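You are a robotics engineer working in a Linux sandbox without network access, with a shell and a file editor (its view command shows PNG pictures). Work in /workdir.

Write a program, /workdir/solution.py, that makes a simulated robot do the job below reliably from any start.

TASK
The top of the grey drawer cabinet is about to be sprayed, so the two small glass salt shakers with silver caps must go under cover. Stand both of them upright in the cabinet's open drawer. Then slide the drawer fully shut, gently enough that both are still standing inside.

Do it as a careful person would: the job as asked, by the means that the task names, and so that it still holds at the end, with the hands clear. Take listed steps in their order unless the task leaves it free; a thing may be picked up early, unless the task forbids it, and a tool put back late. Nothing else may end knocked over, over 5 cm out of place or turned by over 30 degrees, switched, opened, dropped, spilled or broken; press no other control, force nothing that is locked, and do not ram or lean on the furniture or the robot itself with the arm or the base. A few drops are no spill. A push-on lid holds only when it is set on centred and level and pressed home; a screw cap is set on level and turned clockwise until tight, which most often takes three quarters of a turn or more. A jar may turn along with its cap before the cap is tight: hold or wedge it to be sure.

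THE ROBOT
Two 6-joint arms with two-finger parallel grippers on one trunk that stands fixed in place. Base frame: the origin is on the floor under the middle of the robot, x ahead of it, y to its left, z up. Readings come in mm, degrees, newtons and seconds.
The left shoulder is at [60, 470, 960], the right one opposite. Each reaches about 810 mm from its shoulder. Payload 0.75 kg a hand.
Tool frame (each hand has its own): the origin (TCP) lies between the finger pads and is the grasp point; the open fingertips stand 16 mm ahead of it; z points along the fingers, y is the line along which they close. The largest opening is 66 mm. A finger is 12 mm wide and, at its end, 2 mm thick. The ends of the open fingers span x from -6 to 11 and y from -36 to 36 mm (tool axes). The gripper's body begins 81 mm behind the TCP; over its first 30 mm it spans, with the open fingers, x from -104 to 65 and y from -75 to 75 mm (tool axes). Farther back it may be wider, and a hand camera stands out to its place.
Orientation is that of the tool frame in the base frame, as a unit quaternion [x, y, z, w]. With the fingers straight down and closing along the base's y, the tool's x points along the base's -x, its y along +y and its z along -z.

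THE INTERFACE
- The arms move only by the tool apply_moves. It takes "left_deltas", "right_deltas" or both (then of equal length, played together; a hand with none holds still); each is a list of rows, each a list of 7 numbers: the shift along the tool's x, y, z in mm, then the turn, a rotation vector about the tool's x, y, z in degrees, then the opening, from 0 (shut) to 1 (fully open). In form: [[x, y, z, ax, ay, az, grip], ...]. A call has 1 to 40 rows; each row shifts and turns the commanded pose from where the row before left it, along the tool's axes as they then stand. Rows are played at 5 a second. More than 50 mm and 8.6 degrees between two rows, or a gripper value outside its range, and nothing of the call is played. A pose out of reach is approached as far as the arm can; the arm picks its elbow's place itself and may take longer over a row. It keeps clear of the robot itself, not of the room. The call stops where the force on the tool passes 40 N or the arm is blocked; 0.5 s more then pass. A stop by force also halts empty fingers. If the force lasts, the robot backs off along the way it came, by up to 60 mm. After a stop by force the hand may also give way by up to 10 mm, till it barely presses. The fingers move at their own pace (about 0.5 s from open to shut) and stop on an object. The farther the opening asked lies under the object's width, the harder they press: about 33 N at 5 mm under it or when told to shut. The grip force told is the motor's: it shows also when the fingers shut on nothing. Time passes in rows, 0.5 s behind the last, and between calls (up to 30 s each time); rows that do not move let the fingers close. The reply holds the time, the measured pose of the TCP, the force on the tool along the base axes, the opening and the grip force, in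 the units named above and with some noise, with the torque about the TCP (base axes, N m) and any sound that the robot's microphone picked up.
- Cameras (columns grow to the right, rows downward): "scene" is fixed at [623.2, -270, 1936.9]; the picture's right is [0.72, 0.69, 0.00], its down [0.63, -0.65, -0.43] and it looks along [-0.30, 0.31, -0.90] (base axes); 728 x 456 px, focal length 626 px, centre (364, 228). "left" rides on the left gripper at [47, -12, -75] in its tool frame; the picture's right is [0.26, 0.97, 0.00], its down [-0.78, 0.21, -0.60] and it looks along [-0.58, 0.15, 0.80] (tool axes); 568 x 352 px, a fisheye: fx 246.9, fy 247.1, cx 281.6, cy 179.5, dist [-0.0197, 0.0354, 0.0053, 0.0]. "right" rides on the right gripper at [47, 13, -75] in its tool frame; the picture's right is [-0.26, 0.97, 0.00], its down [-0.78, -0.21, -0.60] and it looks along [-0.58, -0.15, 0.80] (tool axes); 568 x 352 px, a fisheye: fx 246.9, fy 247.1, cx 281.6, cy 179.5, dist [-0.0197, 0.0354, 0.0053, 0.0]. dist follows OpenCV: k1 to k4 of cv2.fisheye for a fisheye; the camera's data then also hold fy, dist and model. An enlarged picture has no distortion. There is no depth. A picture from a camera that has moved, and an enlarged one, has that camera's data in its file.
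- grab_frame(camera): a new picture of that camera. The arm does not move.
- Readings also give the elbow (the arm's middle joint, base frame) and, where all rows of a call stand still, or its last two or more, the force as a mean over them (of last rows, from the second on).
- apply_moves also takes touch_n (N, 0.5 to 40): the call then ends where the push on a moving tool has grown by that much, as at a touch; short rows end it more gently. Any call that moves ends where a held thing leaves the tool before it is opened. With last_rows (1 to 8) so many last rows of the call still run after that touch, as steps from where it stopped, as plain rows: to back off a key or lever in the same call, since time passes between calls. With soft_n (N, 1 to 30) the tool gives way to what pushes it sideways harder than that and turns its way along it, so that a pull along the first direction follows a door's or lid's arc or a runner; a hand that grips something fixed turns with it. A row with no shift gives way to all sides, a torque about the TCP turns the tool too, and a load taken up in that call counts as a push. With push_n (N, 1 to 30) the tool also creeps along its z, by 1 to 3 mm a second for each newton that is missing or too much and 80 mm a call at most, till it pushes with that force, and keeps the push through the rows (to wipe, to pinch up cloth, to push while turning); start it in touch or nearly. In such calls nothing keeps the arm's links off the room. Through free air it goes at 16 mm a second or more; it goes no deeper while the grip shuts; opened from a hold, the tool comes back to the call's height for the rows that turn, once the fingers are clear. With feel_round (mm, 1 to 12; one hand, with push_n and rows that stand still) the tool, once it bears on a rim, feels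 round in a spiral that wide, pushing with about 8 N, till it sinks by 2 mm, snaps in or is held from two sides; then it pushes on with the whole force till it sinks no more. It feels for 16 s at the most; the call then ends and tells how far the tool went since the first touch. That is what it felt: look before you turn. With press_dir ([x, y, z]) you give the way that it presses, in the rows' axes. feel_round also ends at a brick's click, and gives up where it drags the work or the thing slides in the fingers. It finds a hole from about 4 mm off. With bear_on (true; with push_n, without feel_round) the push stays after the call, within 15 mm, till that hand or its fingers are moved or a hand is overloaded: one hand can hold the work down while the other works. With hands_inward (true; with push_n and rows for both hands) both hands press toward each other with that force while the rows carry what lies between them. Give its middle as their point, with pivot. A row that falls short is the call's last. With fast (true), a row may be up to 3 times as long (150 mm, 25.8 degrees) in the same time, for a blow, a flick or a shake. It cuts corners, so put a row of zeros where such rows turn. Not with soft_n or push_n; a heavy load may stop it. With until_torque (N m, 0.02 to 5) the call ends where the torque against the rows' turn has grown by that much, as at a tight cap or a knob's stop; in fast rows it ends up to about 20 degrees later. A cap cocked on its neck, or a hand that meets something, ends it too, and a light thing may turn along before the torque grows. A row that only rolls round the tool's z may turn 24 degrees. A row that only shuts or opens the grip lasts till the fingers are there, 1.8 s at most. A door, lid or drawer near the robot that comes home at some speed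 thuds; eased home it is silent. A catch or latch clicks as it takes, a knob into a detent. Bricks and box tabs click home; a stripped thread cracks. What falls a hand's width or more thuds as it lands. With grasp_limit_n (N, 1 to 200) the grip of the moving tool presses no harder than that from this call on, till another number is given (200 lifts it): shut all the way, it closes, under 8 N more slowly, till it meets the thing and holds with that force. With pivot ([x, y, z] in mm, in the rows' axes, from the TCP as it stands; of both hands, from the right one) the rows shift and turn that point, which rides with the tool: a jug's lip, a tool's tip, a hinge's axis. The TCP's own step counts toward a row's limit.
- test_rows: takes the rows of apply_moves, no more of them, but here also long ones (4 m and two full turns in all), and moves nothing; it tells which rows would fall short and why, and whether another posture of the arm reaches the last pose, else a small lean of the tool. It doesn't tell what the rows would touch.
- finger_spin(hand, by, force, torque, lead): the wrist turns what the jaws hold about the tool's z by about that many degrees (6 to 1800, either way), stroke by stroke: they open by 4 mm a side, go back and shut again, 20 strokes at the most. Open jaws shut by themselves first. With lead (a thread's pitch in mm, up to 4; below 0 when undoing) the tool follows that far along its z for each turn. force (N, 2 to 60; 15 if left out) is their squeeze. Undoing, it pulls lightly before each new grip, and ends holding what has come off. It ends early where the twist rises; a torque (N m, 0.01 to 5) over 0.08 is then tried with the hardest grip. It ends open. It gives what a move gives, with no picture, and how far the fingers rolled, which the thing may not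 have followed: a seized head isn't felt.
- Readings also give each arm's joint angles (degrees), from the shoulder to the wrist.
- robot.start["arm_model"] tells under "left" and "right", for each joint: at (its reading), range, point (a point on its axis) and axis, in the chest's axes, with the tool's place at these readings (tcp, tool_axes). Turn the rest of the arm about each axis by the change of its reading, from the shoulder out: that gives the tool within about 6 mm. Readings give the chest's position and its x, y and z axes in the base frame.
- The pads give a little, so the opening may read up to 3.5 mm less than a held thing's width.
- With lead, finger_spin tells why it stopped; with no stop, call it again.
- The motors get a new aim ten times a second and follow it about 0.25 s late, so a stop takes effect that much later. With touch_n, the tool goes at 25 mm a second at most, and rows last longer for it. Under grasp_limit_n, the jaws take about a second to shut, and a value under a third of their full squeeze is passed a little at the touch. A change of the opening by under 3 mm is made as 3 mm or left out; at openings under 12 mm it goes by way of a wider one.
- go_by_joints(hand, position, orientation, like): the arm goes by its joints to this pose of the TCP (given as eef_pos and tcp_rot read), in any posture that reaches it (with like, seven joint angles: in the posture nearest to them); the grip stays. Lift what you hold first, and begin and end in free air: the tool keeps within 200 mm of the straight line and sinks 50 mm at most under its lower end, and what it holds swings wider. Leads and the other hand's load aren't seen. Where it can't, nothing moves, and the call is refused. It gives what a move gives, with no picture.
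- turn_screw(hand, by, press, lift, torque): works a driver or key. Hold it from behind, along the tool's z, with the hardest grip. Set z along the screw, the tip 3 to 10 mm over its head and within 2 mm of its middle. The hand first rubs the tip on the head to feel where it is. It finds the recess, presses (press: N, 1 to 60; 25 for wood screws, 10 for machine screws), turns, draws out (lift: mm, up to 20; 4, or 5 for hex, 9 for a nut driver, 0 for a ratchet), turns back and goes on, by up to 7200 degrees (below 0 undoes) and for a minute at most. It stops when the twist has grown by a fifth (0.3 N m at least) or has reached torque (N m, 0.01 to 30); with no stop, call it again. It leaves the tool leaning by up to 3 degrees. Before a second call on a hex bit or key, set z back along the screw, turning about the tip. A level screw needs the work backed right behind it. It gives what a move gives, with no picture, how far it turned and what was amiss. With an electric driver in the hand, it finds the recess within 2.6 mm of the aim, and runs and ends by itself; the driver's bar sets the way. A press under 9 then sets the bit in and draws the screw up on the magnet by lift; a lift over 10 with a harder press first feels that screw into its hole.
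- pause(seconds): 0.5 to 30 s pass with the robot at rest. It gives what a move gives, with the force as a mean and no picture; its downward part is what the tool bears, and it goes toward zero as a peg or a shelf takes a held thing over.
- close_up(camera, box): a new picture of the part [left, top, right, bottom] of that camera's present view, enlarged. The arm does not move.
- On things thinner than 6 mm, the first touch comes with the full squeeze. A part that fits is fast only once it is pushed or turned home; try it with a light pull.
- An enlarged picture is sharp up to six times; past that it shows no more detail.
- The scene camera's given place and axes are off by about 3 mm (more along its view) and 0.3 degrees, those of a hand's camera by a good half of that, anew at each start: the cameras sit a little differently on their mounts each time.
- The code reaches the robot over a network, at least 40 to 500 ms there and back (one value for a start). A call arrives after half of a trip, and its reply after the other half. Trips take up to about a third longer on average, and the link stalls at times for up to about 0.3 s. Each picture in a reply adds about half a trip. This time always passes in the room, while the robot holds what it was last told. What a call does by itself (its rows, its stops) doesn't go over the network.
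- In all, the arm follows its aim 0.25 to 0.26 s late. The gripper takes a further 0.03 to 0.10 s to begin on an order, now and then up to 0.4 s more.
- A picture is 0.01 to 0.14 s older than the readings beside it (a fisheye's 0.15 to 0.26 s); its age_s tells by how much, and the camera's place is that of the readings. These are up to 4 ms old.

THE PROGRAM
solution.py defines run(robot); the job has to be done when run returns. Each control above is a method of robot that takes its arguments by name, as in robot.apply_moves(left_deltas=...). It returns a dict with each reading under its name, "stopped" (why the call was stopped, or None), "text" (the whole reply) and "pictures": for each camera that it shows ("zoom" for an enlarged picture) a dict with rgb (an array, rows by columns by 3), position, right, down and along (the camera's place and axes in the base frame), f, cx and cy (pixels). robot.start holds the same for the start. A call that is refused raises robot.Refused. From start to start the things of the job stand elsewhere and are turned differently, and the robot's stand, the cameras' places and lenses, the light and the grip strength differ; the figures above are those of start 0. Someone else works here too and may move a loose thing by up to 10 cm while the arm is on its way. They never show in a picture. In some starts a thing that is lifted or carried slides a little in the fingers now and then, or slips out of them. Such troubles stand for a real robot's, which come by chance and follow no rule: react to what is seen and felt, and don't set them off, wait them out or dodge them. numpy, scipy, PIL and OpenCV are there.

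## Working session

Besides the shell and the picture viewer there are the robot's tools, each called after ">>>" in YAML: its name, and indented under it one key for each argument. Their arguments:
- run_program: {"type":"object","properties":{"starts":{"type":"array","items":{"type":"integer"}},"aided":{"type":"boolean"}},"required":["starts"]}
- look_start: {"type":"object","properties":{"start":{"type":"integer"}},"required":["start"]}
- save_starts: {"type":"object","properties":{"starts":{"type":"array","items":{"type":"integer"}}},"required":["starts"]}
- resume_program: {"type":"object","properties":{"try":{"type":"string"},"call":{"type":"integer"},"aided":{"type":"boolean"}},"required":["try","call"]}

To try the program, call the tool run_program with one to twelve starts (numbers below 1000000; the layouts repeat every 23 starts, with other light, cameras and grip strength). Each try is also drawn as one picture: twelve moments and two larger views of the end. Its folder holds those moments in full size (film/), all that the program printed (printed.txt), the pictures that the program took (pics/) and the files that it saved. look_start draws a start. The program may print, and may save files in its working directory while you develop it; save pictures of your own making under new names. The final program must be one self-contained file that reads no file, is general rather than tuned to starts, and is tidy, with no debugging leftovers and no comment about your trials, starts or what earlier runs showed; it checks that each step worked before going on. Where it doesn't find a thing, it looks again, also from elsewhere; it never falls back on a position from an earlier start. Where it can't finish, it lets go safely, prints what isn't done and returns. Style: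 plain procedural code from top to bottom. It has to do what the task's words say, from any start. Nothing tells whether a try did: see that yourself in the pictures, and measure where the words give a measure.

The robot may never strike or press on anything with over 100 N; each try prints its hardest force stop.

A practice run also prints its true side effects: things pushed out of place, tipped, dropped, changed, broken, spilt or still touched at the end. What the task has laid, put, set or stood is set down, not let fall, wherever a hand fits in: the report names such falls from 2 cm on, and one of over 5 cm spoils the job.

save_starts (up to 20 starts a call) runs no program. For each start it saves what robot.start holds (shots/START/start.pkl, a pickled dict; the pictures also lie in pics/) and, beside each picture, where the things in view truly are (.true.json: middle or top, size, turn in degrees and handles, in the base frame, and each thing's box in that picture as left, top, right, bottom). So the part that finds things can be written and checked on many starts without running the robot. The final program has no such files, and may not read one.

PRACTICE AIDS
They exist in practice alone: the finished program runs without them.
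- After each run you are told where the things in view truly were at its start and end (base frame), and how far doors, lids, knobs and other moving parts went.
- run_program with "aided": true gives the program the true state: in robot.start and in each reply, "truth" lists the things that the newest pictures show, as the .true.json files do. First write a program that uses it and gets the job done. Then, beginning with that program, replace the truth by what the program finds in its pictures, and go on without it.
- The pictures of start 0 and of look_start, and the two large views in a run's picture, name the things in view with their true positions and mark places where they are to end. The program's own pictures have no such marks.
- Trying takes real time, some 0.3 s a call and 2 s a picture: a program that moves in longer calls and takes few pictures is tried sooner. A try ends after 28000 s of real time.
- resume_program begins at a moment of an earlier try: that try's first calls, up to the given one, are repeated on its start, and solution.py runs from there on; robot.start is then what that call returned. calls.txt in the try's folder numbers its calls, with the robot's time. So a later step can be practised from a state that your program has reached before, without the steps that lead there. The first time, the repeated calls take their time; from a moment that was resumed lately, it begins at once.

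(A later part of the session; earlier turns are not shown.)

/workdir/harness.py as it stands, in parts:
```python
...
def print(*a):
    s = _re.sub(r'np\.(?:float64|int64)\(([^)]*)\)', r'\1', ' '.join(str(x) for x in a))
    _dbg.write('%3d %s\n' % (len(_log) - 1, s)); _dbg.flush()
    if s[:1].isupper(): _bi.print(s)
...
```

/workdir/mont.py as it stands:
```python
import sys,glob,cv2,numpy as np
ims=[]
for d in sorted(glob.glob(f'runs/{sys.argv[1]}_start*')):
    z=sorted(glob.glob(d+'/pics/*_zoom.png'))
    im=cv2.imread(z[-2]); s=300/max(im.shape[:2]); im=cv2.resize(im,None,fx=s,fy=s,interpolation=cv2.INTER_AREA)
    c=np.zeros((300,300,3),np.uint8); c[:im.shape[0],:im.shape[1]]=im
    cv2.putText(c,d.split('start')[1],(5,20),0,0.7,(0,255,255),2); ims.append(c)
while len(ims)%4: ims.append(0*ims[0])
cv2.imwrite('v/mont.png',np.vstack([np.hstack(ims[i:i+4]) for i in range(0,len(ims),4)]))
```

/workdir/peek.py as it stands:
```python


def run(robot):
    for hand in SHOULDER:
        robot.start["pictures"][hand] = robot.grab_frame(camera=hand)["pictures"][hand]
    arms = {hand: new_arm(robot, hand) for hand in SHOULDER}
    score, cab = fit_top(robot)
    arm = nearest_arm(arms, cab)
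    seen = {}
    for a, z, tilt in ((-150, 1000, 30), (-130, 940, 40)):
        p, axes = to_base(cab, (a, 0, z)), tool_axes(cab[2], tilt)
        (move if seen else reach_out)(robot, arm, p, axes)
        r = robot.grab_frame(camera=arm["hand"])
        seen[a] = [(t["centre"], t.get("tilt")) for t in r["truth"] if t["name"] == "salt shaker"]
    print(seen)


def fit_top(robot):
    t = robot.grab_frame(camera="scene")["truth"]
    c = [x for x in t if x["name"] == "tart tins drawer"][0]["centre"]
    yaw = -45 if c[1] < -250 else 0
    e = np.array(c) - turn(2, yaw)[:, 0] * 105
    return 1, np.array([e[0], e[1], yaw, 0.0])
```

>>> resume_program:
  try: "020_start109"
  call: 139
  aided: true

```text
start 109: the program ran to its end; ended at 239 s after 8 calls; force stops 0; side effects: none; picture: runs/025_start109/film.png
truly, at the start (base frame, mm): salt shaker middle [479.0, -346.0, 936.0], turned -21.0 degrees; tart tins drawer inside top [412.0, -200.0, 764.0], turned -135.0 degrees; salt shaker middle [619.0, -318.0, 936.0], turned 38.0 degrees; tart tins drawer middle [374.0, -161.0, 796.0], slid to 200.0 (shut 0.0, open 228.0); descaler spray trigger middle [404.0, -643.0, 1102.0], turned to -0.0 degrees (shut 0.0, open 24.0); sponge middle [431.0, -474.0, 916.0]; descaler spray bottle middle [432.0, -615.0, 1028.0], turned 45.0 degrees; dariole molds drawer middle [360.0, -458.0, 796.0], slid to 0.0 (shut 0.0, open 228.0)
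truly, at the end (base frame, mm): salt shaker middle [504.0, -316.0, 800.0], turned -22.0 degrees; salt shaker middle [560.0, -301.0, 800.0], turned 19.0 degrees; tart tins drawer middle [515.0, -303.0, 796.0], slid to -0.0 (shut 0.0, open 228.0); sponge middle [431.0, -474.0, 916.0]; tart tin middle [683.0, -193.0, 910.0], turned -136.0 degrees; dariole molds drawer middle [360.0, -458.0, 796.0], slid to 0.0 (shut 0.0, open 228.0); napkin rings drawer middle [515.0, -303.0, 675.0], slid to 0.0 (shut 0.0, open 228.0); nozzles drawer middle [670.0, -148.0, 796.0], slid to 0.0 (shut 0.0, open 228.0); dariole mold middle [429.0, -465.0, 791.0], turned 89.0 degrees; egg cups drawer middle [360.0, -458.0, 675.0], slid to 0.0 (shut 0.0, open 228.0); pourers drawer middle [670.0, -148.0, 675.0], slid to 0.0 (shut 0.0, open 228.0); measuring cups drawer middle [515.0, -303.0, 553.0], slid to 0.0 (shut 0.0, open 228.0)
truly, parts that move: tart tins drawer slides from 0 (shut) to 228 (open) mm: 200 at the start, -0 to 200 on the way, -0 at the end; descaler spray trigger turns from 0 (shut) to 24 (open) degrees: -0 at the start, -0 to -0 on the way, -0 at the end; dariole molds drawer slides from 0 (shut) to 228 (open) mm: 0 at the start, 0 to 0 on the way, 0 at the end; egg cups drawer slides from 0 (shut) to 228 (open) mm: 0 at the start, 0 to 0 on the way, 0 at the end; napkin rings drawer slides from 0 (shut) to 228 (open) mm: 0 at the start, 0 to 0 on the way, 0 at the end; nozzles drawer slides from 0 (shut) to 228 (open) mm: 0 at the start, 0 to 0 on the way, 0 at the end; pourers drawer slides from 0 (shut) to 228 (open) mm: 0 at the start, 0 to 0 on the way, 0 at the end; measuring cups drawer slides from 0 (shut) to 228 (open) mm: 0 at the start, 0 to 0 on the way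, 0 at the end
{-150: [([504.0, -316.0, 800.0], 0), ([560.0, -301.0, 800.0], 0)], -130: [([504.0, -316.0, 800.0], 0), ([560.0, -301.0, 800.0], 0)]}
```

>>> resume_program:
  try: "020_start110"
  call: 174
  aided: true

```text
start 110: the program ran to its end; ended at 301 s after 8 calls; force stops 0; side effects: none; picture: runs/026_start110/film.png
truly, at the start (base frame, mm): salt shaker middle [469.0, -245.0, 936.0], turned -99.0 degrees; tart tins drawer inside top [412.0, -200.0, 764.0], turned -135.0 degrees; salt shaker middle [473.0, -374.0, 936.0], turned -6.0 degrees; tart tins drawer middle [374.0, -161.0, 796.0], slid to 200.0 (shut 0.0, open 228.0); sponge middle [431.0, -474.0, 916.0]; descaler spray bottle middle [432.0, -615.0, 1028.0], turned 45.0 degrees; dariole molds drawer middle [360.0, -458.0, 796.0], slid to 0.0 (shut 0.0, open 228.0)
truly, at the end (base frame, mm): salt shaker middle [554.0, -300.0, 800.0], turned -92.0 degrees; salt shaker middle [499.0, -307.0, 800.0], turned -4.0 degrees; tart tins drawer middle [515.0, -303.0, 796.0], slid to -0.0 (shut 0.0, open 228.0); sponge middle [431.0, -474.0, 916.0]; dariole molds drawer middle [360.0, -458.0, 796.0], slid to 0.0 (shut 0.0, open 228.0); tart tin middle [683.0, -193.0, 910.0], turned -136.0 degrees; napkin rings drawer middle [515.0, -303.0, 675.0], slid to 0.0 (shut 0.0, open 228.0); nozzles drawer middle [670.0, -148.0, 796.0], slid to 0.0 (shut 0.0, open 228.0); dariole mold middle [429.0, -465.0, 791.0], turned 89.0 degrees; egg cups drawer middle [360.0, -458.0, 675.0], slid to 0.0 (shut 0.0, open 228.0); pourers drawer middle [670.0, -148.0, 675.0], slid to 0.0 (shut 0.0, open 228.0); piping nozzle middle [729.0, -210.0, 784.0], turned 157.0 degrees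; measuring cups drawer middle [515.0, -303.0, 553.0], slid to 0.0 (shut 0.0, open 228.0)
truly, parts that move: tart tins drawer slides from 0 (shut) to 228 (open) mm: 200 at the start, -0 to 200 on the way, -0 at the end; dariole molds drawer slides from 0 (shut) to 228 (open) mm: 0 at the start, 0 to 0 on the way, 0 at the end; egg cups drawer slides from 0 (shut) to 228 (open) mm: 0 at the start, 0 to 0 on the way, 0 at the end; napkin rings drawer slides from 0 (shut) to 228 (open) mm: 0 at the start, 0 to 0 on the way, 0 at the end; nozzles drawer slides from 0 (shut) to 228 (open) mm: 0 at the start, 0 to 0 on the way, 0 at the end; pourers drawer slides from 0 (shut) to 228 (open) mm: 0 at the start, 0 to 0 on the way, 0 at the end; measuring cups drawer slides from 0 (shut) to 228 (open) mm: 0 at the start, 0 to 0 on the way, 0 at the end; creamers drawer slides from 0 (shut) to 228 (open) mm: 0 at the start, 0 to 0 on the way, 0 at the end
{-150: [([554.0, -300.0, 800.0], 0), ([499.0, -307.0, 800.0], 0)], -130: [([554.0, -300.0, 800.0], 0), ([499.0, -307.0, 800.0], 0)]}
```

```bash
cd /workdir && cp final_v1.py solution.py && cmp solution.py runs/020_start104/solution.py && echo same && tail -18 solution.py
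```

```text
same


# The job

def run(robot):
    arms = {hand: new_arm(robot, hand) for hand in SHOULDER}
    try:
        cab = find_cabinet(robot, arms)
        if cab is None:
            print("Not done: the cabinet was not found, so nothing was moved.")
        elif not stow_both(robot, arms, cab):
            print("Not done: the two shakers are not both standing in the drawer, so it was left open.")
        elif not any(shut_drawer(robot, nearest_arm(arms, cab), cab) for _ in range(3)):
            print("Not done: both shakers stood in the drawer, but it is not seen to be fully shut.")
        else:
            print("Done: both shakers were seen standing in the drawer, and it is shut.")
    except robot.Refused as refusal:
        print("Not done: the robot refused a call before the drawer was seen shut:", refusal)
```

>>> run_program:
  starts: [112,113,114,115,116,117,118,119,120,121,122]

```text
start 112: the program ran to its end; ended at 300 s after 150 calls; force stops 0; side effects: none; picture: runs/027_start112/film.png
truly, at the start (base frame, mm): salt shaker middle [499.0, -261.0, 936.0], turned 33.0 degrees; tart tins drawer inside top [412.0, -200.0, 764.0], turned -135.0 degrees; salt shaker middle [610.0, -235.0, 936.0], turned 104.0 degrees; tart tins drawer middle [374.0, -161.0, 796.0], slid to 200.0 (shut 0.0, open 228.0); sponge middle [431.0, -474.0, 916.0]; descaler spray bottle middle [432.0, -615.0, 1028.0], turned 45.0 degrees; dariole molds drawer middle [360.0, -458.0, 796.0], slid to 0.0 (shut 0.0, open 228.0); egg cups drawer middle [360.0, -458.0, 675.0], slid to 0.0 (shut 0.0, open 228.0)
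truly, at the end (base frame, mm): tart tins drawer middle [515.0, -303.0, 796.0], slid to -0.0 (shut 0.0, open 228.0); descaler spray trigger middle [404.0, -643.0, 1102.0], turned to -0.0 degrees (shut 0.0, open 24.0); descaler spray bottle middle [432.0, -615.0, 1028.0], turned 45.0 degrees; sponge middle [431.0, -474.0, 916.0]; dariole molds drawer middle [360.0, -458.0, 796.0], slid to 0.0 (shut 0.0, open 228.0)
truly, parts that move: tart tins drawer slides from 0 (shut) to 228 (open) mm: 200 at the start, -0 to 200 on the way, -0 at the end; dariole molds drawer slides from 0 (shut) to 228 (open) mm: 0 at the start, 0 to 0 on the way, 0 at the end; egg cups drawer slides from 0 (shut) to 228 (open) mm: 0 at the start, 0 to 0 on the way, 0 at the end; napkin rings drawer slides from 0 (shut) to 228 (open) mm: 0 at the start, 0 to 0 on the way, 0 at the end; nozzles drawer slides from 0 (shut) to 228 (open) mm: 0 at the start, 0 to 0 on the way, 0 at the end; pourers drawer slides from 0 (shut) to 228 (open) mm: 0 at the start, 0 to 0 on the way, 0 at the end; measuring cups drawer slides from 0 (shut) to 228 (open) mm: 0 at the start, 0 to 0 on the way, 0 at the end; creamers drawer slides from 0 (shut) to 228 (open) mm: 0 at the start, 0 to 0 on the way, 0 at the end
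Done: both shakers were seen standing in the drawer, and it is shut.

start 113: the program ran to its end; ended at 250 s after 129 calls; force stops 0; side effects: none; picture: runs/027_start113/film.png
truly, at the start (base frame, mm): salt shaker middle [496.0, 153.0, 936.0], turned 125.0 degrees; tart tins drawer inside top [432.0, 200.0, 764.0], turned -90.0 degrees; salt shaker middle [652.0, 260.0, 936.0], turned 81.0 degrees; tart tins drawer middle [378.0, 200.0, 796.0], slid to 200.0 (shut 0.0, open 228.0); tart tin middle [619.0, 397.0, 910.0], turned -91.0 degrees; dariole mold middle [554.0, 24.0, 791.0], turned 26.0 degrees; dariole mold middle [551.0, -63.0, 791.0], turned -75.0 degrees; sponge middle [640.0, 20.0, 916.0]; dariole molds drawer middle [578.0, -19.0, 796.0], slid to 0.0 (shut 0.0, open 228.0); nozzles drawer middle [578.0, 419.0, 796.0], slid to 0.0 (shut 0.0, open 228.0)
truly, at the end (base frame, mm): salt shaker middle [581.0, 186.0, 800.0], turned -135.0 degrees; salt shaker middle [611.0, 236.0, 800.0], turned 155.0 degrees; tart tins drawer middle [578.0, 200.0, 796.0], slid to -0.0 (shut 0.0, open 228.0); tart tin middle [619.0, 397.0, 910.0], turned -91.0 degrees
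truly, parts that move: tart tins drawer slides from 0 (shut) to 228 (open) mm: 200 at the start, -0 to 200 on the way, -0 at the end; dariole molds drawer slides from 0 (shut) to 228 (open) mm: 0 at the start, 0 to 0 on the way, 0 at the end; nozzles drawer slides from 0 (shut) to 228 (open) mm: 0 at the start, 0 to 0 on the way, 0 at the end; pourers drawer slides from 0 (shut) to 228 (open) mm: 0 at the start, 0 to 0 on the way, 0 at the end; napkin rings drawer slides from 0 (shut) to 228 (open) mm: 0 at the start, 0 to 0 on the way, 0 at the end; descaler spray trigger turns from 0 (shut) to 24 (open) degrees: -0 at the start, -0 to -0 on the way, -0 at the end; egg cups drawer slides from 0 (shut) to 228 (open) mm: 0 at the start, 0 to 0 on the way, 0 at the end; measuring cups drawer slides from 0 (shut) to 228 (open) mm: 0 at the start, 0 to 0 on the way, 0 at the end
Done: both shakers were seen standing in the drawer, and it is shut.

start 114: the program ran to its end; ended at 288 s after 172 calls; force stops 0; side effects: none; picture: runs/027_start114/film.png
truly, at the start (base frame, mm): salt shaker middle [512.0, -372.0, 936.0], turned 66.0 degrees; tart tins drawer inside top [412.0, -200.0, 764.0], turned -135.0 degrees; salt shaker middle [601.0, -344.0, 936.0], turned -119.0 degrees; tart tins drawer middle [374.0, -161.0, 796.0], slid to 200.0 (shut 0.0, open 228.0); sponge middle [431.0, -474.0, 916.0]; descaler spray bottle middle [432.0, -615.0, 1028.0], turned 45.0 degrees; dariole molds drawer middle [360.0, -458.0, 796.0], slid to 0.0 (shut 0.0, open 228.0)
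truly, at the end (base frame, mm): tart tins drawer middle [515.0, -303.0, 796.0], slid to -0.0 (shut 0.0, open 228.0); descaler spray bottle middle [432.0, -615.0, 1028.0], turned 45.0 degrees; sponge middle [431.0, -474.0, 916.0]; dariole molds drawer middle [360.0, -458.0, 796.0], slid to 0.0 (shut 0.0, open 228.0)
truly, parts that move: tart tins drawer slides from 0 (shut) to 228 (open) mm: 200 at the start, -0 to 200 on the way, -0 at the end; dariole molds drawer slides from 0 (shut) to 228 (open) mm: 0 at the start, 0 to 0 on the way, 0 at the end; napkin rings drawer slides from 0 (shut) to 228 (open) mm: 0 at the start, 0 to 0 on the way, 0 at the end; egg cups drawer slides from 0 (shut) to 228 (open) mm: 0 at the start, 0 to 0 on the way, 0 at the end; nozzles drawer slides from 0 (shut) to 228 (open) mm: 0 at the start, 0 to 0 on the way, 0 at the end; pourers drawer slides from 0 (shut) to 228 (open) mm: 0 at the start, 0 to 0 on the way, 0 at the end; measuring cups drawer slides from 0 (shut) to 228 (open) mm: 0 at the start, 0 to 0 on the way, 0 at the end; card stands drawer slides from 0 (shut) to 228 (open) mm: 0 at the start, 0 to 0 on the way, 0 at the end
Done: both shakers were seen standing in the drawer, and it is shut.

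start 115: the program ran to its end; ended at 296 s after 175 calls; force stops 0; side effects: none; picture: runs/027_start115/film.png
truly, at the start (base frame, mm): salt shaker middle [526.0, -72.0, 936.0], turned 65.0 degrees; tart tins drawer inside top [433.0, 100.0, 764.0], turned -90.0 degrees; salt shaker middle [545.0, 44.0, 936.0], turned -139.0 degrees; tart tins drawer middle [378.0, 100.0, 796.0], slid to 200.0 (shut 0.0, open 228.0); tart tin middle [619.0, 297.0, 910.0], turned -91.0 degrees; sponge middle [640.0, -80.0, 916.0]; dariole molds drawer middle [578.0, -119.0, 796.0], slid to 0.0 (shut 0.0, open 228.0); nozzles drawer middle [578.0, 319.0, 796.0], slid to 0.0 (shut 0.0, open 228.0); descaler spray bottle middle [740.0, -180.0, 1028.0], turned 90.0 degrees; descaler spray trigger middle [740.0, -219.0, 1102.0], turned to -0.0 degrees (shut 0.0, open 24.0)
truly, at the end (base frame, mm): salt shaker middle [619.0, 131.0, 800.0], turned -73.0 degrees; tart tins drawer middle [578.0, 100.0, 796.0], slid to -0.0 (shut 0.0, open 228.0)
truly, parts that move: tart tins drawer slides from 0 (shut) to 228 (open) mm: 200 at the start, -0 to 200 on the way, -0 at the end; dariole molds drawer slides from 0 (shut) to 228 (open) mm: 0 at the start, 0 to 0 on the way, 0 at the end; nozzles drawer slides from 0 (shut) to 228 (open) mm: 0 at the start, 0 to 0 on the way, 0 at the end; descaler spray trigger turns from 0 (shut) to 24 (open) degrees: -0 at the start, -0 to -0 on the way, -0 at the end; pourers drawer slides from 0 (shut) to 228 (open) mm: 0 at the start, 0 to 0 on the way, 0 at the end; napkin rings drawer slides from 0 (shut) to 228 (open) mm: 0 at the start, 0 to 0 on the way, 0 at the end; egg cups drawer slides from 0 (shut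) to 228 (open) mm: 0 at the start, 0 to 0 on the way, 0 at the end; measuring cups drawer slides from 0 (shut) to 228 (open) mm: 0 at the start, 0 to 0 on the way, 0 at the end
Done: both shakers were seen standing in the drawer, and it is shut.

start 116: the program ran to its end; ended at 270 s after 146 calls; force stops 0; side effects: none; picture: runs/027_start116/film.png
truly, at the start (base frame, mm): salt shaker middle [494.0, -7.0, 936.0], turned -38.0 degrees; tart tins drawer inside top [433.0, 150.0, 764.0], turned -90.0 degrees; salt shaker middle [691.0, 223.0, 936.0], turned 151.0 degrees; tart tins drawer middle [378.0, 150.0, 796.0], slid to 200.0 (shut 0.0, open 228.0); tart tin middle [620.0, 347.0, 910.0], turned -91.0 degrees; nozzles drawer middle [578.0, 369.0, 796.0], slid to 0.0 (shut 0.0, open 228.0)
truly, at the end (base frame, mm): salt shaker middle [616.0, 113.0, 800.0], turned -1.0 degrees; salt shaker middle [619.0, 184.0, 800.0], turned -171.0 degrees; tart tins drawer middle [578.0, 150.0, 796.0], slid to -0.0 (shut 0.0, open 228.0)
truly, parts that move: tart tins drawer slides from 0 (shut) to 228 (open) mm: 200 at the start, -0 to 200 on the way, -0 at the end; nozzles drawer slides from 0 (shut) to 228 (open) mm: 0 at the start, 0 to 0 on the way, 0 at the end; pourers drawer slides from 0 (shut) to 228 (open) mm: 0 at the start, 0 to 0 on the way, 0 at the end; napkin rings drawer slides from 0 (shut) to 228 (open) mm: 0 at the start, 0 to 0 on the way, 0 at the end; dariole molds drawer slides from 0 (shut) to 228 (open) mm: 0 at the start, 0 to 0 on the way, 0 at the end; egg cups drawer slides from 0 (shut) to 228 (open) mm: 0 at the start, 0 to 0 on the way, 0 at the end; descaler spray trigger turns from 0 (shut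) to 24 (open) degrees: -0 at the start, -0 to -0 on the way, -0 at the end; measuring cups drawer slides from 0 (shut) to 228 (open) mm: 0 at the start, 0 to 0 on the way, 0 at the end
Done: both shakers were seen standing in the drawer, and it is shut.

start 117: the program ran to its end; ended at 257 s after 135 calls; force stops 0; side effects: none; picture: runs/027_start117/film.png
truly, at the start (base frame, mm): salt shaker middle [558.0, 180.0, 936.0], turned -103.0 degrees; tart tins drawer inside top [432.0, 200.0, 764.0], turned -90.0 degrees; salt shaker middle [640.0, 158.0, 936.0], turned 139.0 degrees; tart tins drawer middle [378.0, 200.0, 796.0], slid to 200.0 (shut 0.0, open 228.0); dariole mold middle [554.0, 24.0, 791.0], turned 26.0 degrees; dariole mold middle [551.0, -63.0, 791.0], turned -75.0 degrees; sponge middle [640.0, 20.0, 916.0]; dariole molds drawer middle [578.0, -19.0, 796.0], slid to 0.0 (shut 0.0, open 228.0); tart tin middle [619.0, 397.0, 910.0], turned -91.0 degrees
truly, at the end (base frame, mm): salt shaker middle [619.0, 230.0, 800.0], turned -33.0 degrees; tart tins drawer inside top [633.0, 200.0, 764.0], turned -90.0 degrees; salt shaker middle [581.0, 156.0, 800.0], turned 78.0 degrees; tart tins drawer middle [578.0, 200.0, 796.0], slid to -0.0 (shut 0.0, open 228.0); tart tin middle [619.0, 397.0, 910.0], turned -91.0 degrees
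truly, parts that move: tart tins drawer slides from 0 (shut) to 228 (open) mm: 200 at the start, -0 to 200 on the way, -0 at the end; dariole molds drawer slides from 0 (shut) to 228 (open) mm: 0 at the start, 0 to 0 on the way, 0 at the end; nozzles drawer slides from 0 (shut) to 228 (open) mm: 0 at the start, 0 to 0 on the way, 0 at the end; pourers drawer slides from 0 (shut) to 228 (open) mm: 0 at the start, 0 to 0 on the way, 0 at the end; napkin rings drawer slides from 0 (shut) to 228 (open) mm: 0 at the start, 0 to 0 on the way, 0 at the end; descaler spray trigger turns from 0 (shut) to 24 (open) degrees: -0 at the start, -0 to -0 on the way, -0 at the end; egg cups drawer slides from 0 (shut) to 228 (open) mm: 0 at the start, 0 to 0 on the way, 0 at the end; measuring cups drawer slides from 0 (shut) to 228 (open) mm: 0 at the start, 0 to 0 on the way, 0 at the end
Done: both shakers were seen standing in the drawer, and it is shut.

start 118: the program ran to its end; ended at 267 s after 162 calls; force stops 0; side effects: none; picture: runs/027_start118/film.png
truly, at the start (base frame, mm): salt shaker middle [528.0, 195.0, 936.0], turned -93.0 degrees; tart tins drawer inside top [432.0, 150.0, 764.0], turned -90.0 degrees; salt shaker middle [647.0, 153.0, 936.0], turned -1.0 degrees; tart tins drawer middle [378.0, 150.0, 796.0], slid to 200.0 (shut 0.0, open 228.0); dariole mold middle [554.0, -26.0, 791.0], turned 26.0 degrees; sponge middle [640.0, -30.0, 916.0]; dariole molds drawer middle [578.0, -69.0, 796.0], slid to 0.0 (shut 0.0, open 228.0); tart tin middle [619.0, 347.0, 910.0], turned -91.0 degrees
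truly, at the end (base frame, mm): salt shaker middle [606.0, 115.0, 800.0], turned -103.0 degrees; salt shaker middle [605.0, 184.0, 800.0], turned 37.0 degrees; tart tins drawer middle [578.0, 150.0, 796.0], slid to -0.0 (shut 0.0, open 228.0)
truly, parts that move: tart tins drawer slides from 0 (shut) to 228 (open) mm: 200 at the start, -0 to 200 on the way, -0 at the end; dariole molds drawer slides from 0 (shut) to 228 (open) mm: 0 at the start, 0 to 0 on the way, 0 at the end; nozzles drawer slides from 0 (shut) to 228 (open) mm: 0 at the start, 0 to 0 on the way, 0 at the end; pourers drawer slides from 0 (shut) to 228 (open) mm: 0 at the start, 0 to 0 on the way, 0 at the end; napkin rings drawer slides from 0 (shut) to 228 (open) mm: 0 at the start, 0 to 0 on the way, 0 at the end; descaler spray trigger turns from 0 (shut) to 24 (open) degrees: -0 at the start, -0 to -0 on the way, -0 at the end; egg cups drawer slides from 0 (shut) to 228 (open) mm: 0 at the start, 0 to 0 on the way, 0 at the end; measuring cups drawer slides from 0 (shut) to 228 (open) mm: 0 at the start, 0 to 0 on the way, 0 at the end
Done: both shakers were seen standing in the drawer, and it is shut.

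start 119: the program ran to its end; ended at 287 s after 148 calls; force stops 0; side effects: none; picture: runs/027_start119/film.png
truly, at the start (base frame, mm): salt shaker middle [533.0, -189.0, 936.0], turned 95.0 degrees; tart tins drawer inside top [432.0, -100.0, 764.0], turned -90.0 degrees; salt shaker middle [674.0, -184.0, 936.0], turned -37.0 degrees; tart tins drawer middle [378.0, -100.0, 796.0], slid to 200.0 (shut 0.0, open 228.0); tart tin middle [619.0, 97.0, 910.0], turned -91.0 degrees; sponge middle [640.0, -280.0, 916.0]; nozzles drawer middle [578.0, 119.0, 796.0], slid to 0.0 (shut 0.0, open 228.0); dariole molds drawer middle [578.0, -319.0, 796.0], slid to 0.0 (shut 0.0, open 228.0); descaler spray trigger middle [740.0, -419.0, 1102.0], turned to -0.0 degrees (shut 0.0, open 24.0); descaler spray bottle middle [740.0, -380.0, 1028.0], turned 90.0 degrees
truly, at the end (base frame, mm): salt shaker middle [605.0, -60.0, 800.0], turned 105.0 degrees; tart tins drawer middle [578.0, -100.0, 796.0], slid to -0.0 (shut 0.0, open 228.0)
truly, parts that move: tart tins drawer slides from 0 (shut) to 228 (open) mm: 200 at the start, -0 to 200 on the way, -0 at the end; nozzles drawer slides from 0 (shut) to 228 (open) mm: 0 at the start, 0 to 0 on the way, 0 at the end; dariole molds drawer slides from 0 (shut) to 228 (open) mm: 0 at the start, 0 to 0 on the way, 0 at the end; descaler spray trigger turns from 0 (shut) to 24 (open) degrees: -0 at the start, -0 to -0 on the way, -0 at the end; egg cups drawer slides from 0 (shut) to 228 (open) mm: 0 at the start, 0 to 0 on the way, 0 at the end; napkin rings drawer slides from 0 (shut) to 228 (open) mm: 0 at the start, 0 to 0 on the way, 0 at the end; measuring cups drawer slides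 from 0 (shut) to 228 (open) mm: 0 at the start, 0 to 0 on the way, 0 at the end; pourers drawer slides from 0 (shut) to 228 (open) mm: 0 at the start, 0 to 0 on the way, 0 at the end
Done: both shakers were seen standing in the drawer, and it is shut.

start 120: the program ran to its end; ended at 276 s after 146 calls; force stops 0; side effects: none; picture: runs/027_start120/film.png
truly, at the start (base frame, mm): salt shaker middle [536.0, -385.0, 936.0], turned 176.0 degrees; tart tins drawer inside top [412.0, -200.0, 764.0], turned -135.0 degrees; salt shaker middle [457.0, -296.0, 936.0], turned 125.0 degrees; tart tins drawer middle [374.0, -161.0, 796.0], slid to 200.0 (shut 0.0, open 228.0); sponge middle [431.0, -474.0, 916.0]; descaler spray bottle middle [432.0, -615.0, 1028.0], turned 45.0 degrees; descaler spray trigger middle [404.0, -643.0, 1102.0], turned to -0.0 degrees (shut 0.0, open 24.0); dariole molds drawer middle [360.0, -458.0, 796.0], slid to 0.0 (shut 0.0, open 228.0); egg cups drawer middle [360.0, -458.0, 675.0], slid to 0.0 (shut 0.0, open 228.0); tart tin middle [683.0, -193.0, 910.0], turned -136.0 degrees
truly, at the end (base frame, mm): tart tins drawer middle [515.0, -303.0, 796.0], slid to -0.0 (shut 0.0, open 228.0); descaler spray trigger middle [404.0, -643.0, 1102.0], turned to -0.0 degrees (shut 0.0, open 24.0); descaler spray bottle middle [432.0, -615.0, 1028.0], turned 45.0 degrees; sponge middle [431.0, -474.0, 916.0]; dariole molds drawer middle [360.0, -458.0, 796.0], slid to 0.0 (shut 0.0, open 228.0)
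truly, parts that move: tart tins drawer slides from 0 (shut) to 228 (open) mm: 200 at the start, -0 to 200 on the way, -0 at the end; descaler spray trigger turns from 0 (shut) to 24 (open) degrees: -0 at the start, -0 to -0 on the way, -0 at the end; dariole molds drawer slides from 0 (shut) to 228 (open) mm: 0 at the start, 0 to 0 on the way, 0 at the end; egg cups drawer slides from 0 (shut) to 228 (open) mm: 0 at the start, 0 to 0 on the way, 0 at the end; napkin rings drawer slides from 0 (shut) to 228 (open) mm: 0 at the start, 0 to 0 on the way, 0 at the end; nozzles drawer slides from 0 (shut) to 228 (open) mm: 0 at the start, 0 to 0 on the way, 0 at the end; pourers drawer slides from 0 (shut) to 228 (open) mm: 0 at the start, 0 to 0 on the way, 0 at the end; measuring cups drawer slides from 0 (shut) to 228 (open) mm: 0 at the start, 0 to 0 on the way, 0 at the end
Done: both shakers were seen standing in the drawer, and it is shut.

start 121: the program ran to its end; ended at 257 s after 144 calls; force stops 0; side effects: none; picture: runs/027_start121/film.png
truly, at the start (base frame, mm): salt shaker middle [533.0, 36.0, 936.0], turned -102.0 degrees; tart tins drawer inside top [433.0, 200.0, 764.0], turned -90.0 degrees; salt shaker middle [560.0, 100.0, 936.0], turned 34.0 degrees; tart tins drawer middle [378.0, 200.0, 796.0], slid to 200.0 (shut 0.0, open 228.0); tart tin middle [620.0, 397.0, 910.0], turned -91.0 degrees; nozzles drawer middle [578.0, 419.0, 796.0], slid to 0.0 (shut 0.0, open 228.0); dariole mold middle [551.0, -63.0, 791.0], turned -75.0 degrees; dariole mold middle [554.0, 23.0, 791.0], turned 26.0 degrees; sponge middle [640.0, 20.0, 916.0]; dariole molds drawer middle [578.0, -19.0, 796.0], slid to 0.0 (shut 0.0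, open 228.0)
truly, at the end (base frame, mm): salt shaker middle [582.0, 155.0, 800.0], turned -149.0 degrees; salt shaker middle [612.0, 233.0, 800.0], turned 144.0 degrees; tart tins drawer middle [578.0, 200.0, 796.0], slid to -0.0 (shut 0.0, open 228.0); tart tin middle [620.0, 397.0, 910.0], turned -91.0 degrees
truly, parts that move: tart tins drawer slides from 0 (shut) to 228 (open) mm: 200 at the start, -0 to 200 on the way, -0 at the end; nozzles drawer slides from 0 (shut) to 228 (open) mm: 0 at the start, 0 to 0 on the way, 0 at the end; dariole molds drawer slides from 0 (shut) to 228 (open) mm: 0 at the start, 0 to 0 on the way, 0 at the end; pourers drawer slides from 0 (shut) to 228 (open) mm: 0 at the start, 0 to 0 on the way, 0 at the end; napkin rings drawer slides from 0 (shut) to 228 (open) mm: 0 at the start, 0 to 0 on the way, 0 at the end; descaler spray trigger turns from 0 (shut) to 24 (open) degrees: -0 at the start, -0 to -0 on the way, -0 at the end; egg cups drawer slides from 0 (shut) to 228 (open) mm: 0 at the start, 0 to 0 on the way, 0 at the end; measuring cups drawer slides from 0 (shut) to 228 (open) mm: 0 at the start, 0 to 0 on the way, 0 at the end
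Done: both shakers were seen standing in the drawer, and it is shut.

start 122: the program ran to its end; ended at 223 s after 134 calls; force stops 0; side effects: none; picture: runs/027_start122/film.png
truly, at the start (base frame, mm): salt shaker middle [436.0, -366.0, 936.0], turned 130.0 degrees; tart tins drawer inside top [412.0, -200.0, 764.0], turned -135.0 degrees; salt shaker middle [573.0, -266.0, 936.0], turned 158.0 degrees; tart tins drawer middle [374.0, -161.0, 796.0], slid to 200.0 (shut 0.0, open 228.0); descaler spray trigger middle [404.0, -643.0, 1102.0], turned to -0.0 degrees (shut 0.0, open 24.0); sponge middle [431.0, -474.0, 916.0]; descaler spray bottle middle [432.0, -615.0, 1028.0], turned 45.0 degrees; dariole molds drawer middle [360.0, -458.0, 796.0], slid to 0.0 (shut 0.0, open 228.0); dariole mold middle [310.0, -470.0, 791.0], turned -120.0 degrees; dariole mold middle [373.0, -411.0, 791.0], turned -19.0 degrees; dariole mold middle [370.0, -528.0, 791.0], turned -87.0 degrees
truly, at the end (base frame, mm): salt shaker middle [560.0, -299.0, 800.0], turned 132.0 degrees; tart tins drawer middle [515.0, -303.0, 796.0], slid to -0.0 (shut 0.0, open 228.0); descaler spray trigger middle [404.0, -643.0, 1102.0], turned to -0.0 degrees (shut 0.0, open 24.0); descaler spray bottle middle [432.0, -615.0, 1028.0], turned 45.0 degrees; sponge middle [431.0, -474.0, 916.0]; dariole mold middle [310.0, -470.0, 791.0], turned -120.0 degrees; dariole molds drawer middle [360.0, -458.0, 796.0], slid to 0.0 (shut 0.0, open 228.0); dariole mold middle [370.0, -528.0, 791.0], turned -87.0 degrees; dariole mold middle [373.0, -411.0, 791.0], turned -19.0 degrees
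truly, parts that move: tart tins drawer slides from 0 (shut) to 228 (open) mm: 200 at the start, -0 to 200 on the way, -0 at the end; descaler spray trigger turns from 0 (shut) to 24 (open) degrees: -0 at the start, -0 to -0 on the way, -0 at the end; dariole molds drawer slides from 0 (shut) to 228 (open) mm: 0 at the start, 0 to 0 on the way, 0 at the end; nozzles drawer slides from 0 (shut) to 228 (open) mm: 0 at the start, 0 to 0 on the way, 0 at the end; napkin rings drawer slides from 0 (shut) to 228 (open) mm: 0 at the start, 0 to 0 on the way, 0 at the end; egg cups drawer slides from 0 (shut) to 228 (open) mm: 0 at the start, 0 to 0 on the way, 0 at the end; pourers drawer slides from 0 (shut) to 228 (open) mm: 0 at the start, 0 to 0 on the way, 0 at the end; measuring cups drawer slides from 0 (shut) to 228 (open) mm: 0 at the start, 0 to 0 on the way, 0 at the end
Done: both shakers were seen standing in the drawer, and it is shut.
```

```bash
cd /workdir && python mont.py 027 && cat > seq.py <<'E'
import glob,json,os,re
for d in sorted(glob.glob('runs/020_start*')+glob.glob('runs/027_start*')):
    s='';marks=[]
    for f in sorted(glob.glob(d+'/pics/*.json')):
        if 'true' in f: continue
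        n,kind=os.path.basename(f)[:-5].split('_')
        if kind=='zoom':
            j=json.load(open(f)); s+='s' if j['position'][2]>1400 else 'h'
        elif kind=='scene': s+=' |%s:'%n
        else: s+='V'
    print(d[-3:],s)
E
python seq.py; cat final_v1.py peek.py > solution.py; for s in 112 114 115 119 120 122; do tail -1 runs/027_start$s/calls.txt; done
```

```text
100 VV |000: |004:VVV |015:sssshhshhhhhhVhVhhh |080:sssshhshhhhhhVhVhhh |138:sssss
101 VV |000: |004:VVV |015:sssshhshhhhhhhVhVhhh |076:sssshhshhhhhhhVhVhhh |133:sssss
102 VV |000: |004:VVV |015:sssshh |034:sssshhshhhhhhhVhVhhh |096:sssshhshhhhhhhhVhVhhh |155:sssss
103 VV |000: |004:VVV |015:sssshhshhhhhhhVhVhhh |076:sssshhshhhhhhhVhVhhh |133:sssss
104 VV |000: |003:VVV |015:sssshhshhhhhhhVhVhhh |080:sssshh |096:sssshhhhhhhhVhVhhh |149:sssss
105 VV |000: |004:VVV |015:sssshhshhhhhhVhVhhh |084:sssshhshhhhhhhVhVhhh |149:sssss
106 VV |000: |004:VVV |015:sssshhshhhhhhhhVhVhhh |083:ssssVVhhshhhhhhhVhVhhh |154:sssss
107 VV |000: |004:VVV |016:sssshh |035:sssshhhhhhhhhVhVhhh |100:sssshhshhhhhhhVhVhhh |156:sssss
108 VV |000: |004:VVV |015:sssshhshhh |049:sssshhhhhhhhhVhVhhh |112:sssshhsh |132:sssshhhhhhhhVhVhhh |191:sssss
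109 VV |000: |004:VVV |016:sssshhshhhhhhhVhVhhh |082:sssshhshhhhhhhVhVhhh |140:sssss
110 VV |000: |004:VVV |016:sssshhshhhhh |047:ssssh |062:sssshhhhhhhhVhVhhh |117:sssshhshhhhhhVhVhhh |175:sssss
111 VV |000: |004:VVV |015:sssshhshhhhhhhVhVhhh |079:sssshhshhhhhhVhVhhh |135:sssss
112 VV |000: |004:VVV |016:sssshhsh |037:sssshhhhhhhhhVhVhhh |097:sssshhshhhhhhhVhVhhh |153:sssss
113 VV |000: |004:VVV |015:sssshhshhhhhhhVhVhhh |073:sssshhshhhhhhhVhVhhh |133:sssss
114 VV |000: |004:VVV |016:sssshhshhhhh |050:sssshhhhhhhhhVhVhhh |117:sssshhshhhhhhhVhVhhh |176:sssss
115 VV |000: |004:VVV |015:sssshh |034:sssshhhhhhhhhhVhVhhh |105:ssssVVhhshhhhhhhhhVhVhhh |178:sssss
116 VV |000: |004:VVV |015:sssshhshhhhhhVhVhhh |081:sssshhshhhhhhhVhVhhh |148:sssss
117 VV |000: |004:VVV |015:sssshhshhhhhhVhVhhh |081:sssshhshhhhhhhVhVhhh |139:sssss
118 VV |000: |005:VVV |016:sssshhshhhhhhVhVhhh |076:sssshhshhhhhhhhhVhVhhh |165:sssss
119 VV |000: |004:VVV |015:sssshhshhhhhhhhVhVhhh |088:sssshhshhhhhhVhVhhh |150:sssss
120 VV |000: |004:VVV |016:ssssh |031:sssshhshhhhhhhVhVhhh |091:sssshhshhhhhhhVhVhhh |147:sssss
121 VV |000: |004:VVV |015:sssshhshhhhhhhVhVhhh |084:sssshhshhhhhhVhVhhh |146:sssss
122 VV |000: |004:VVV |016:sssshhshhhhhhhVhVhhh |077:sssshhshhhhhhhVhVhhh |134:sssss
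150 299.2 s close_up
172 287.4 s close_up
175 296.2 s close_up
148 286.7 s close_up
146 276.2 s close_up
134 222.5 s close_up
```

View /workdir/v/mont.png

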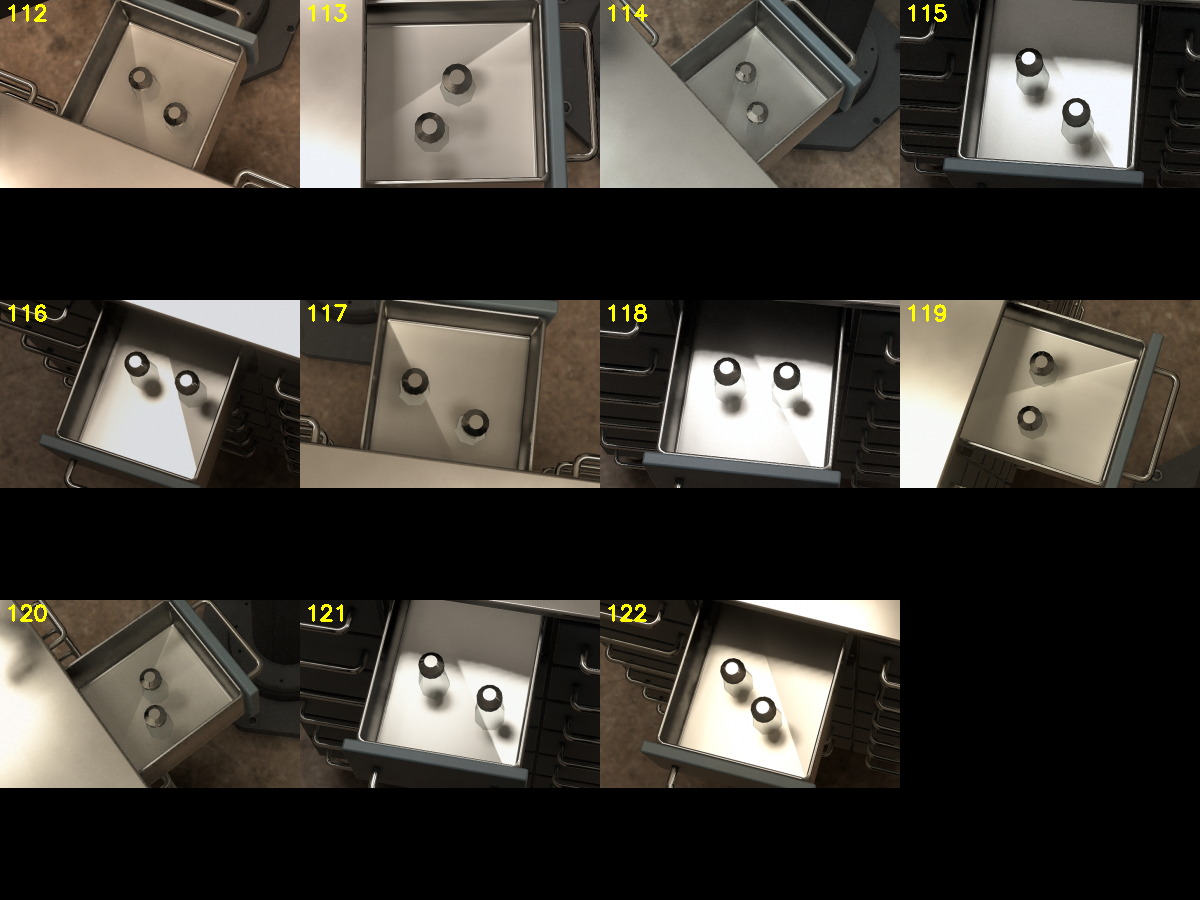

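```bash
cd /workdir && cat > ab.py <<'E'
import glob,json,os,cv2,numpy as np
def tile(f,t,w=150):
    im=cv2.imread(f); s=w/max(im.shape[:2]); im=cv2.resize(im,None,fx=s,fy=s,interpolation=cv2.INTER_AREA)
    c=np.zeros((w,w,3),np.uint8); c[:im.shape[0],:im.shape[1]]=im
    cv2.putText(c,t,(3,w-6),0,0.45,(0,255,255),1); return c
def row(d,a,b):
    T=[]
    for f in sorted(glob.glob(d+'/pics/*_zoom.json')):
        n=int(os.path.basename(f)[:3])
        if a<n<b and json.load(open(f))['position'][2]<1400: T.append(tile(f[:-4]+'png','%s/%d'%(d[-3:],n),180))
    while len(T)<7: T.append(0*T[0])
    return np.hstack(T[:7])
R=lambda s:glob.glob('runs/02[07]_start%d'%s)[0]
cv2.imwrite('v/ab1.png',np.vstack([row(R(s),a,b) for s,a,b in ((108,15,49),(108,112,132),(110,16,47),(112,16,37),(114,16,50))]))
def pair(s,a,b):
    d=R(s); A,B=[cv2.imread(d+'/pics/%03d_scene.png'%n) for n in (a,b)]
    return [cv2.putText(cv2.resize(x[:, 100:660],(336,274),interpolation=cv2.INTER_AREA),'%d/%d'%(s,n),(3,20),0,0.6,(0,255,255),2) for x,n in ((A,a),(B,b))]
P=[pair(*x) for x in ((102,15,34),(104,80,96),(107,16,35),(108,112,132),(110,47,62),(112,16,37),(115,15,34),(120,16,31))]
cv2.imwrite('v/ab2.png',np.vstack([np.hstack(P[i]+P[i+1]) for i in range(0,8,2)]))
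E
python ab.py
```

```text
(no output)
```

View /workdir/v/ab1.png

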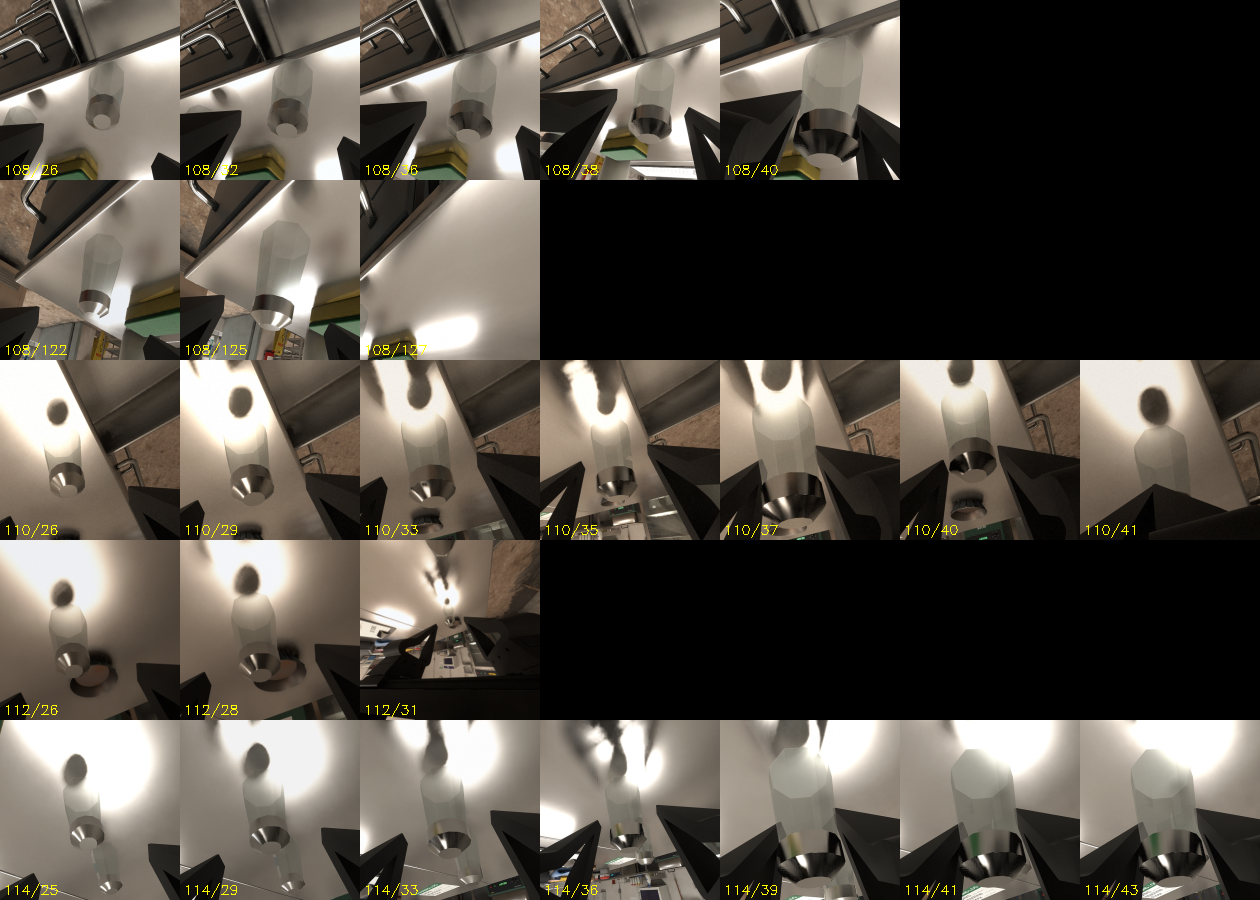

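View /workdir/v/ab2.png

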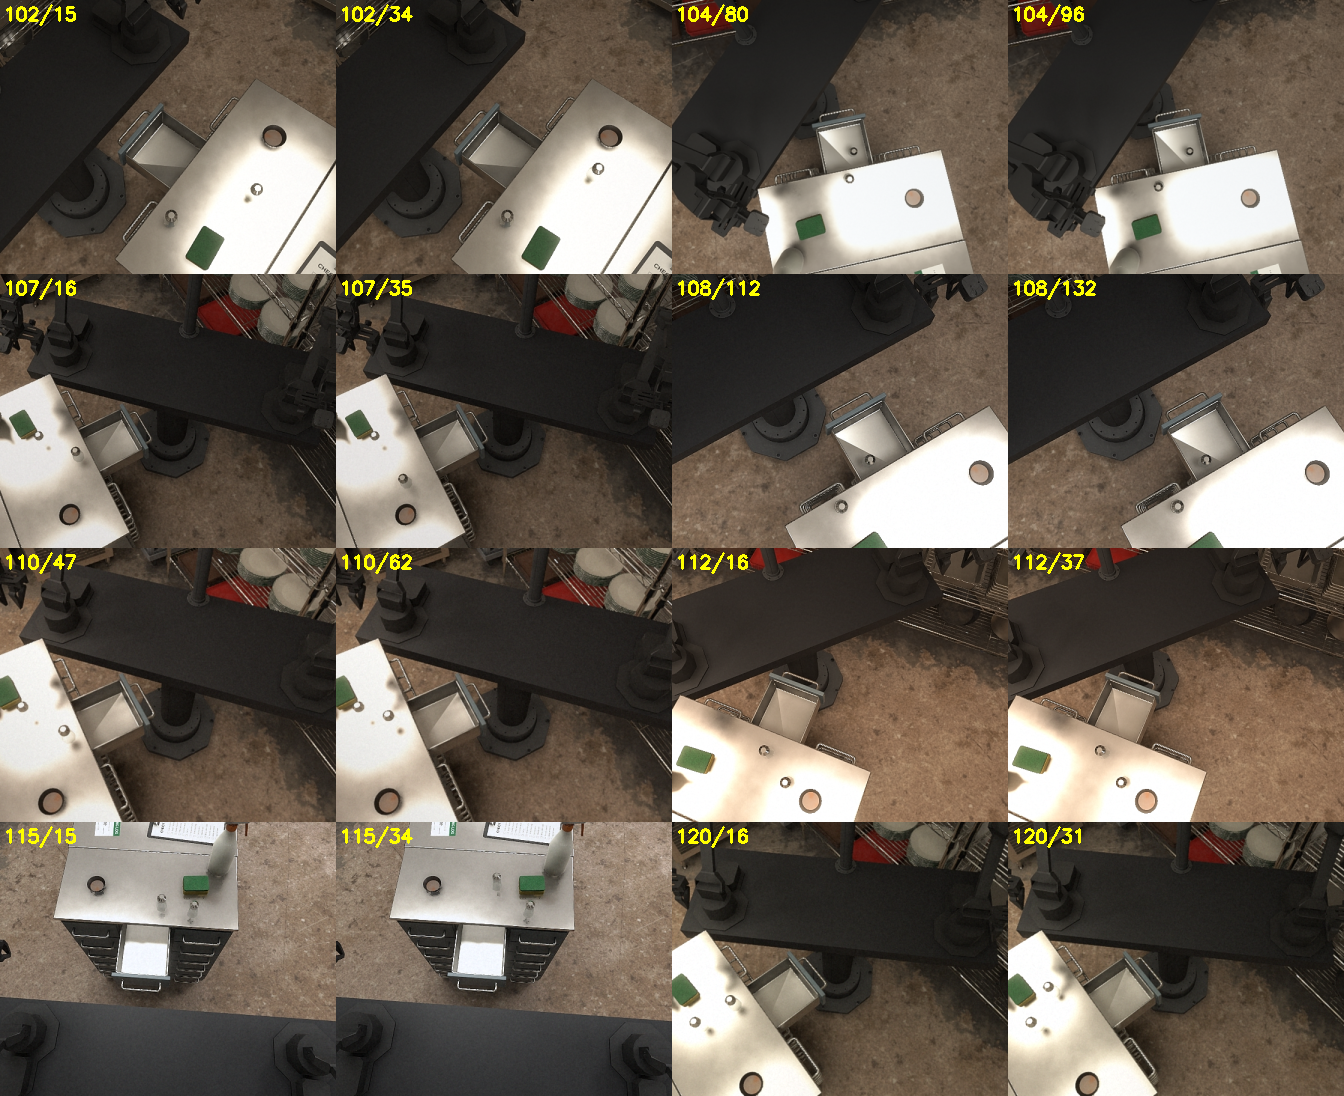

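>>> resume_program:
  try: "027_start112"
  call: 150
  aided: true

```text
start 112: the program ran to its end; ended at 314 s after 8 calls; force stops 0; side effects: none; picture: runs/028_start112/film.png
truly, at the start (base frame, mm): salt shaker middle [499.0, -261.0, 936.0], turned 33.0 degrees; tart tins drawer inside top [412.0, -200.0, 764.0], turned -135.0 degrees; salt shaker middle [610.0, -235.0, 936.0], turned 104.0 degrees; tart tins drawer middle [374.0, -161.0, 796.0], slid to 200.0 (shut 0.0, open 228.0); sponge middle [431.0, -474.0, 916.0]; descaler spray bottle middle [432.0, -615.0, 1028.0], turned 45.0 degrees; dariole molds drawer middle [360.0, -458.0, 796.0], slid to 0.0 (shut 0.0, open 228.0); egg cups drawer middle [360.0, -458.0, 675.0], slid to 0.0 (shut 0.0, open 228.0)
truly, at the end (base frame, mm): salt shaker middle [499.0, -320.0, 800.0], turned -57.0 degrees; salt shaker middle [563.0, -295.0, 800.0], turned 41.0 degrees; tart tins drawer middle [515.0, -303.0, 796.0], slid to -0.0 (shut 0.0, open 228.0); tart tin middle [683.0, -193.0, 910.0], turned -136.0 degrees; sponge middle [431.0, -474.0, 916.0]; dariole molds drawer middle [360.0, -458.0, 796.0], slid to 0.0 (shut 0.0, open 228.0); nozzles drawer middle [670.0, -148.0, 796.0], slid to 0.0 (shut 0.0, open 228.0); napkin rings drawer middle [515.0, -303.0, 675.0], slid to 0.0 (shut 0.0, open 228.0); egg cups drawer middle [360.0, -458.0, 675.0], slid to 0.0 (shut 0.0, open 228.0); pourers drawer middle [670.0, -148.0, 675.0], slid to 0.0 (shut 0.0, open 228.0); piping nozzle middle [729.0, -210.0, 784.0], turned 157.0 degrees
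truly, parts that move: tart tins drawer slides from 0 (shut) to 228 (open) mm: 200 at the start, -0 to 200 on the way, -0 at the end; dariole molds drawer slides from 0 (shut) to 228 (open) mm: 0 at the start, 0 to 0 on the way, 0 at the end; egg cups drawer slides from 0 (shut) to 228 (open) mm: 0 at the start, 0 to 0 on the way, 0 at the end; napkin rings drawer slides from 0 (shut) to 228 (open) mm: 0 at the start, 0 to 0 on the way, 0 at the end; nozzles drawer slides from 0 (shut) to 228 (open) mm: 0 at the start, 0 to 0 on the way, 0 at the end; pourers drawer slides from 0 (shut) to 228 (open) mm: 0 at the start, 0 to 0 on the way, 0 at the end; measuring cups drawer slides from 0 (shut) to 228 (open) mm: 0 at the start, 0 to 0 on the way, 0 at the end; creamers drawer slides from 0 (shut) to 228 (open) mm: 0 at the start, 0 to 0 on the way, 0 at the end
{-150: [([499.0, -320.0, 800.0], 0), ([563.0, -295.0, 800.0], 0)], -130: [([499.0, -320.0, 800.0], 0), ([563.0, -295.0, 800.0], 0)]}
```

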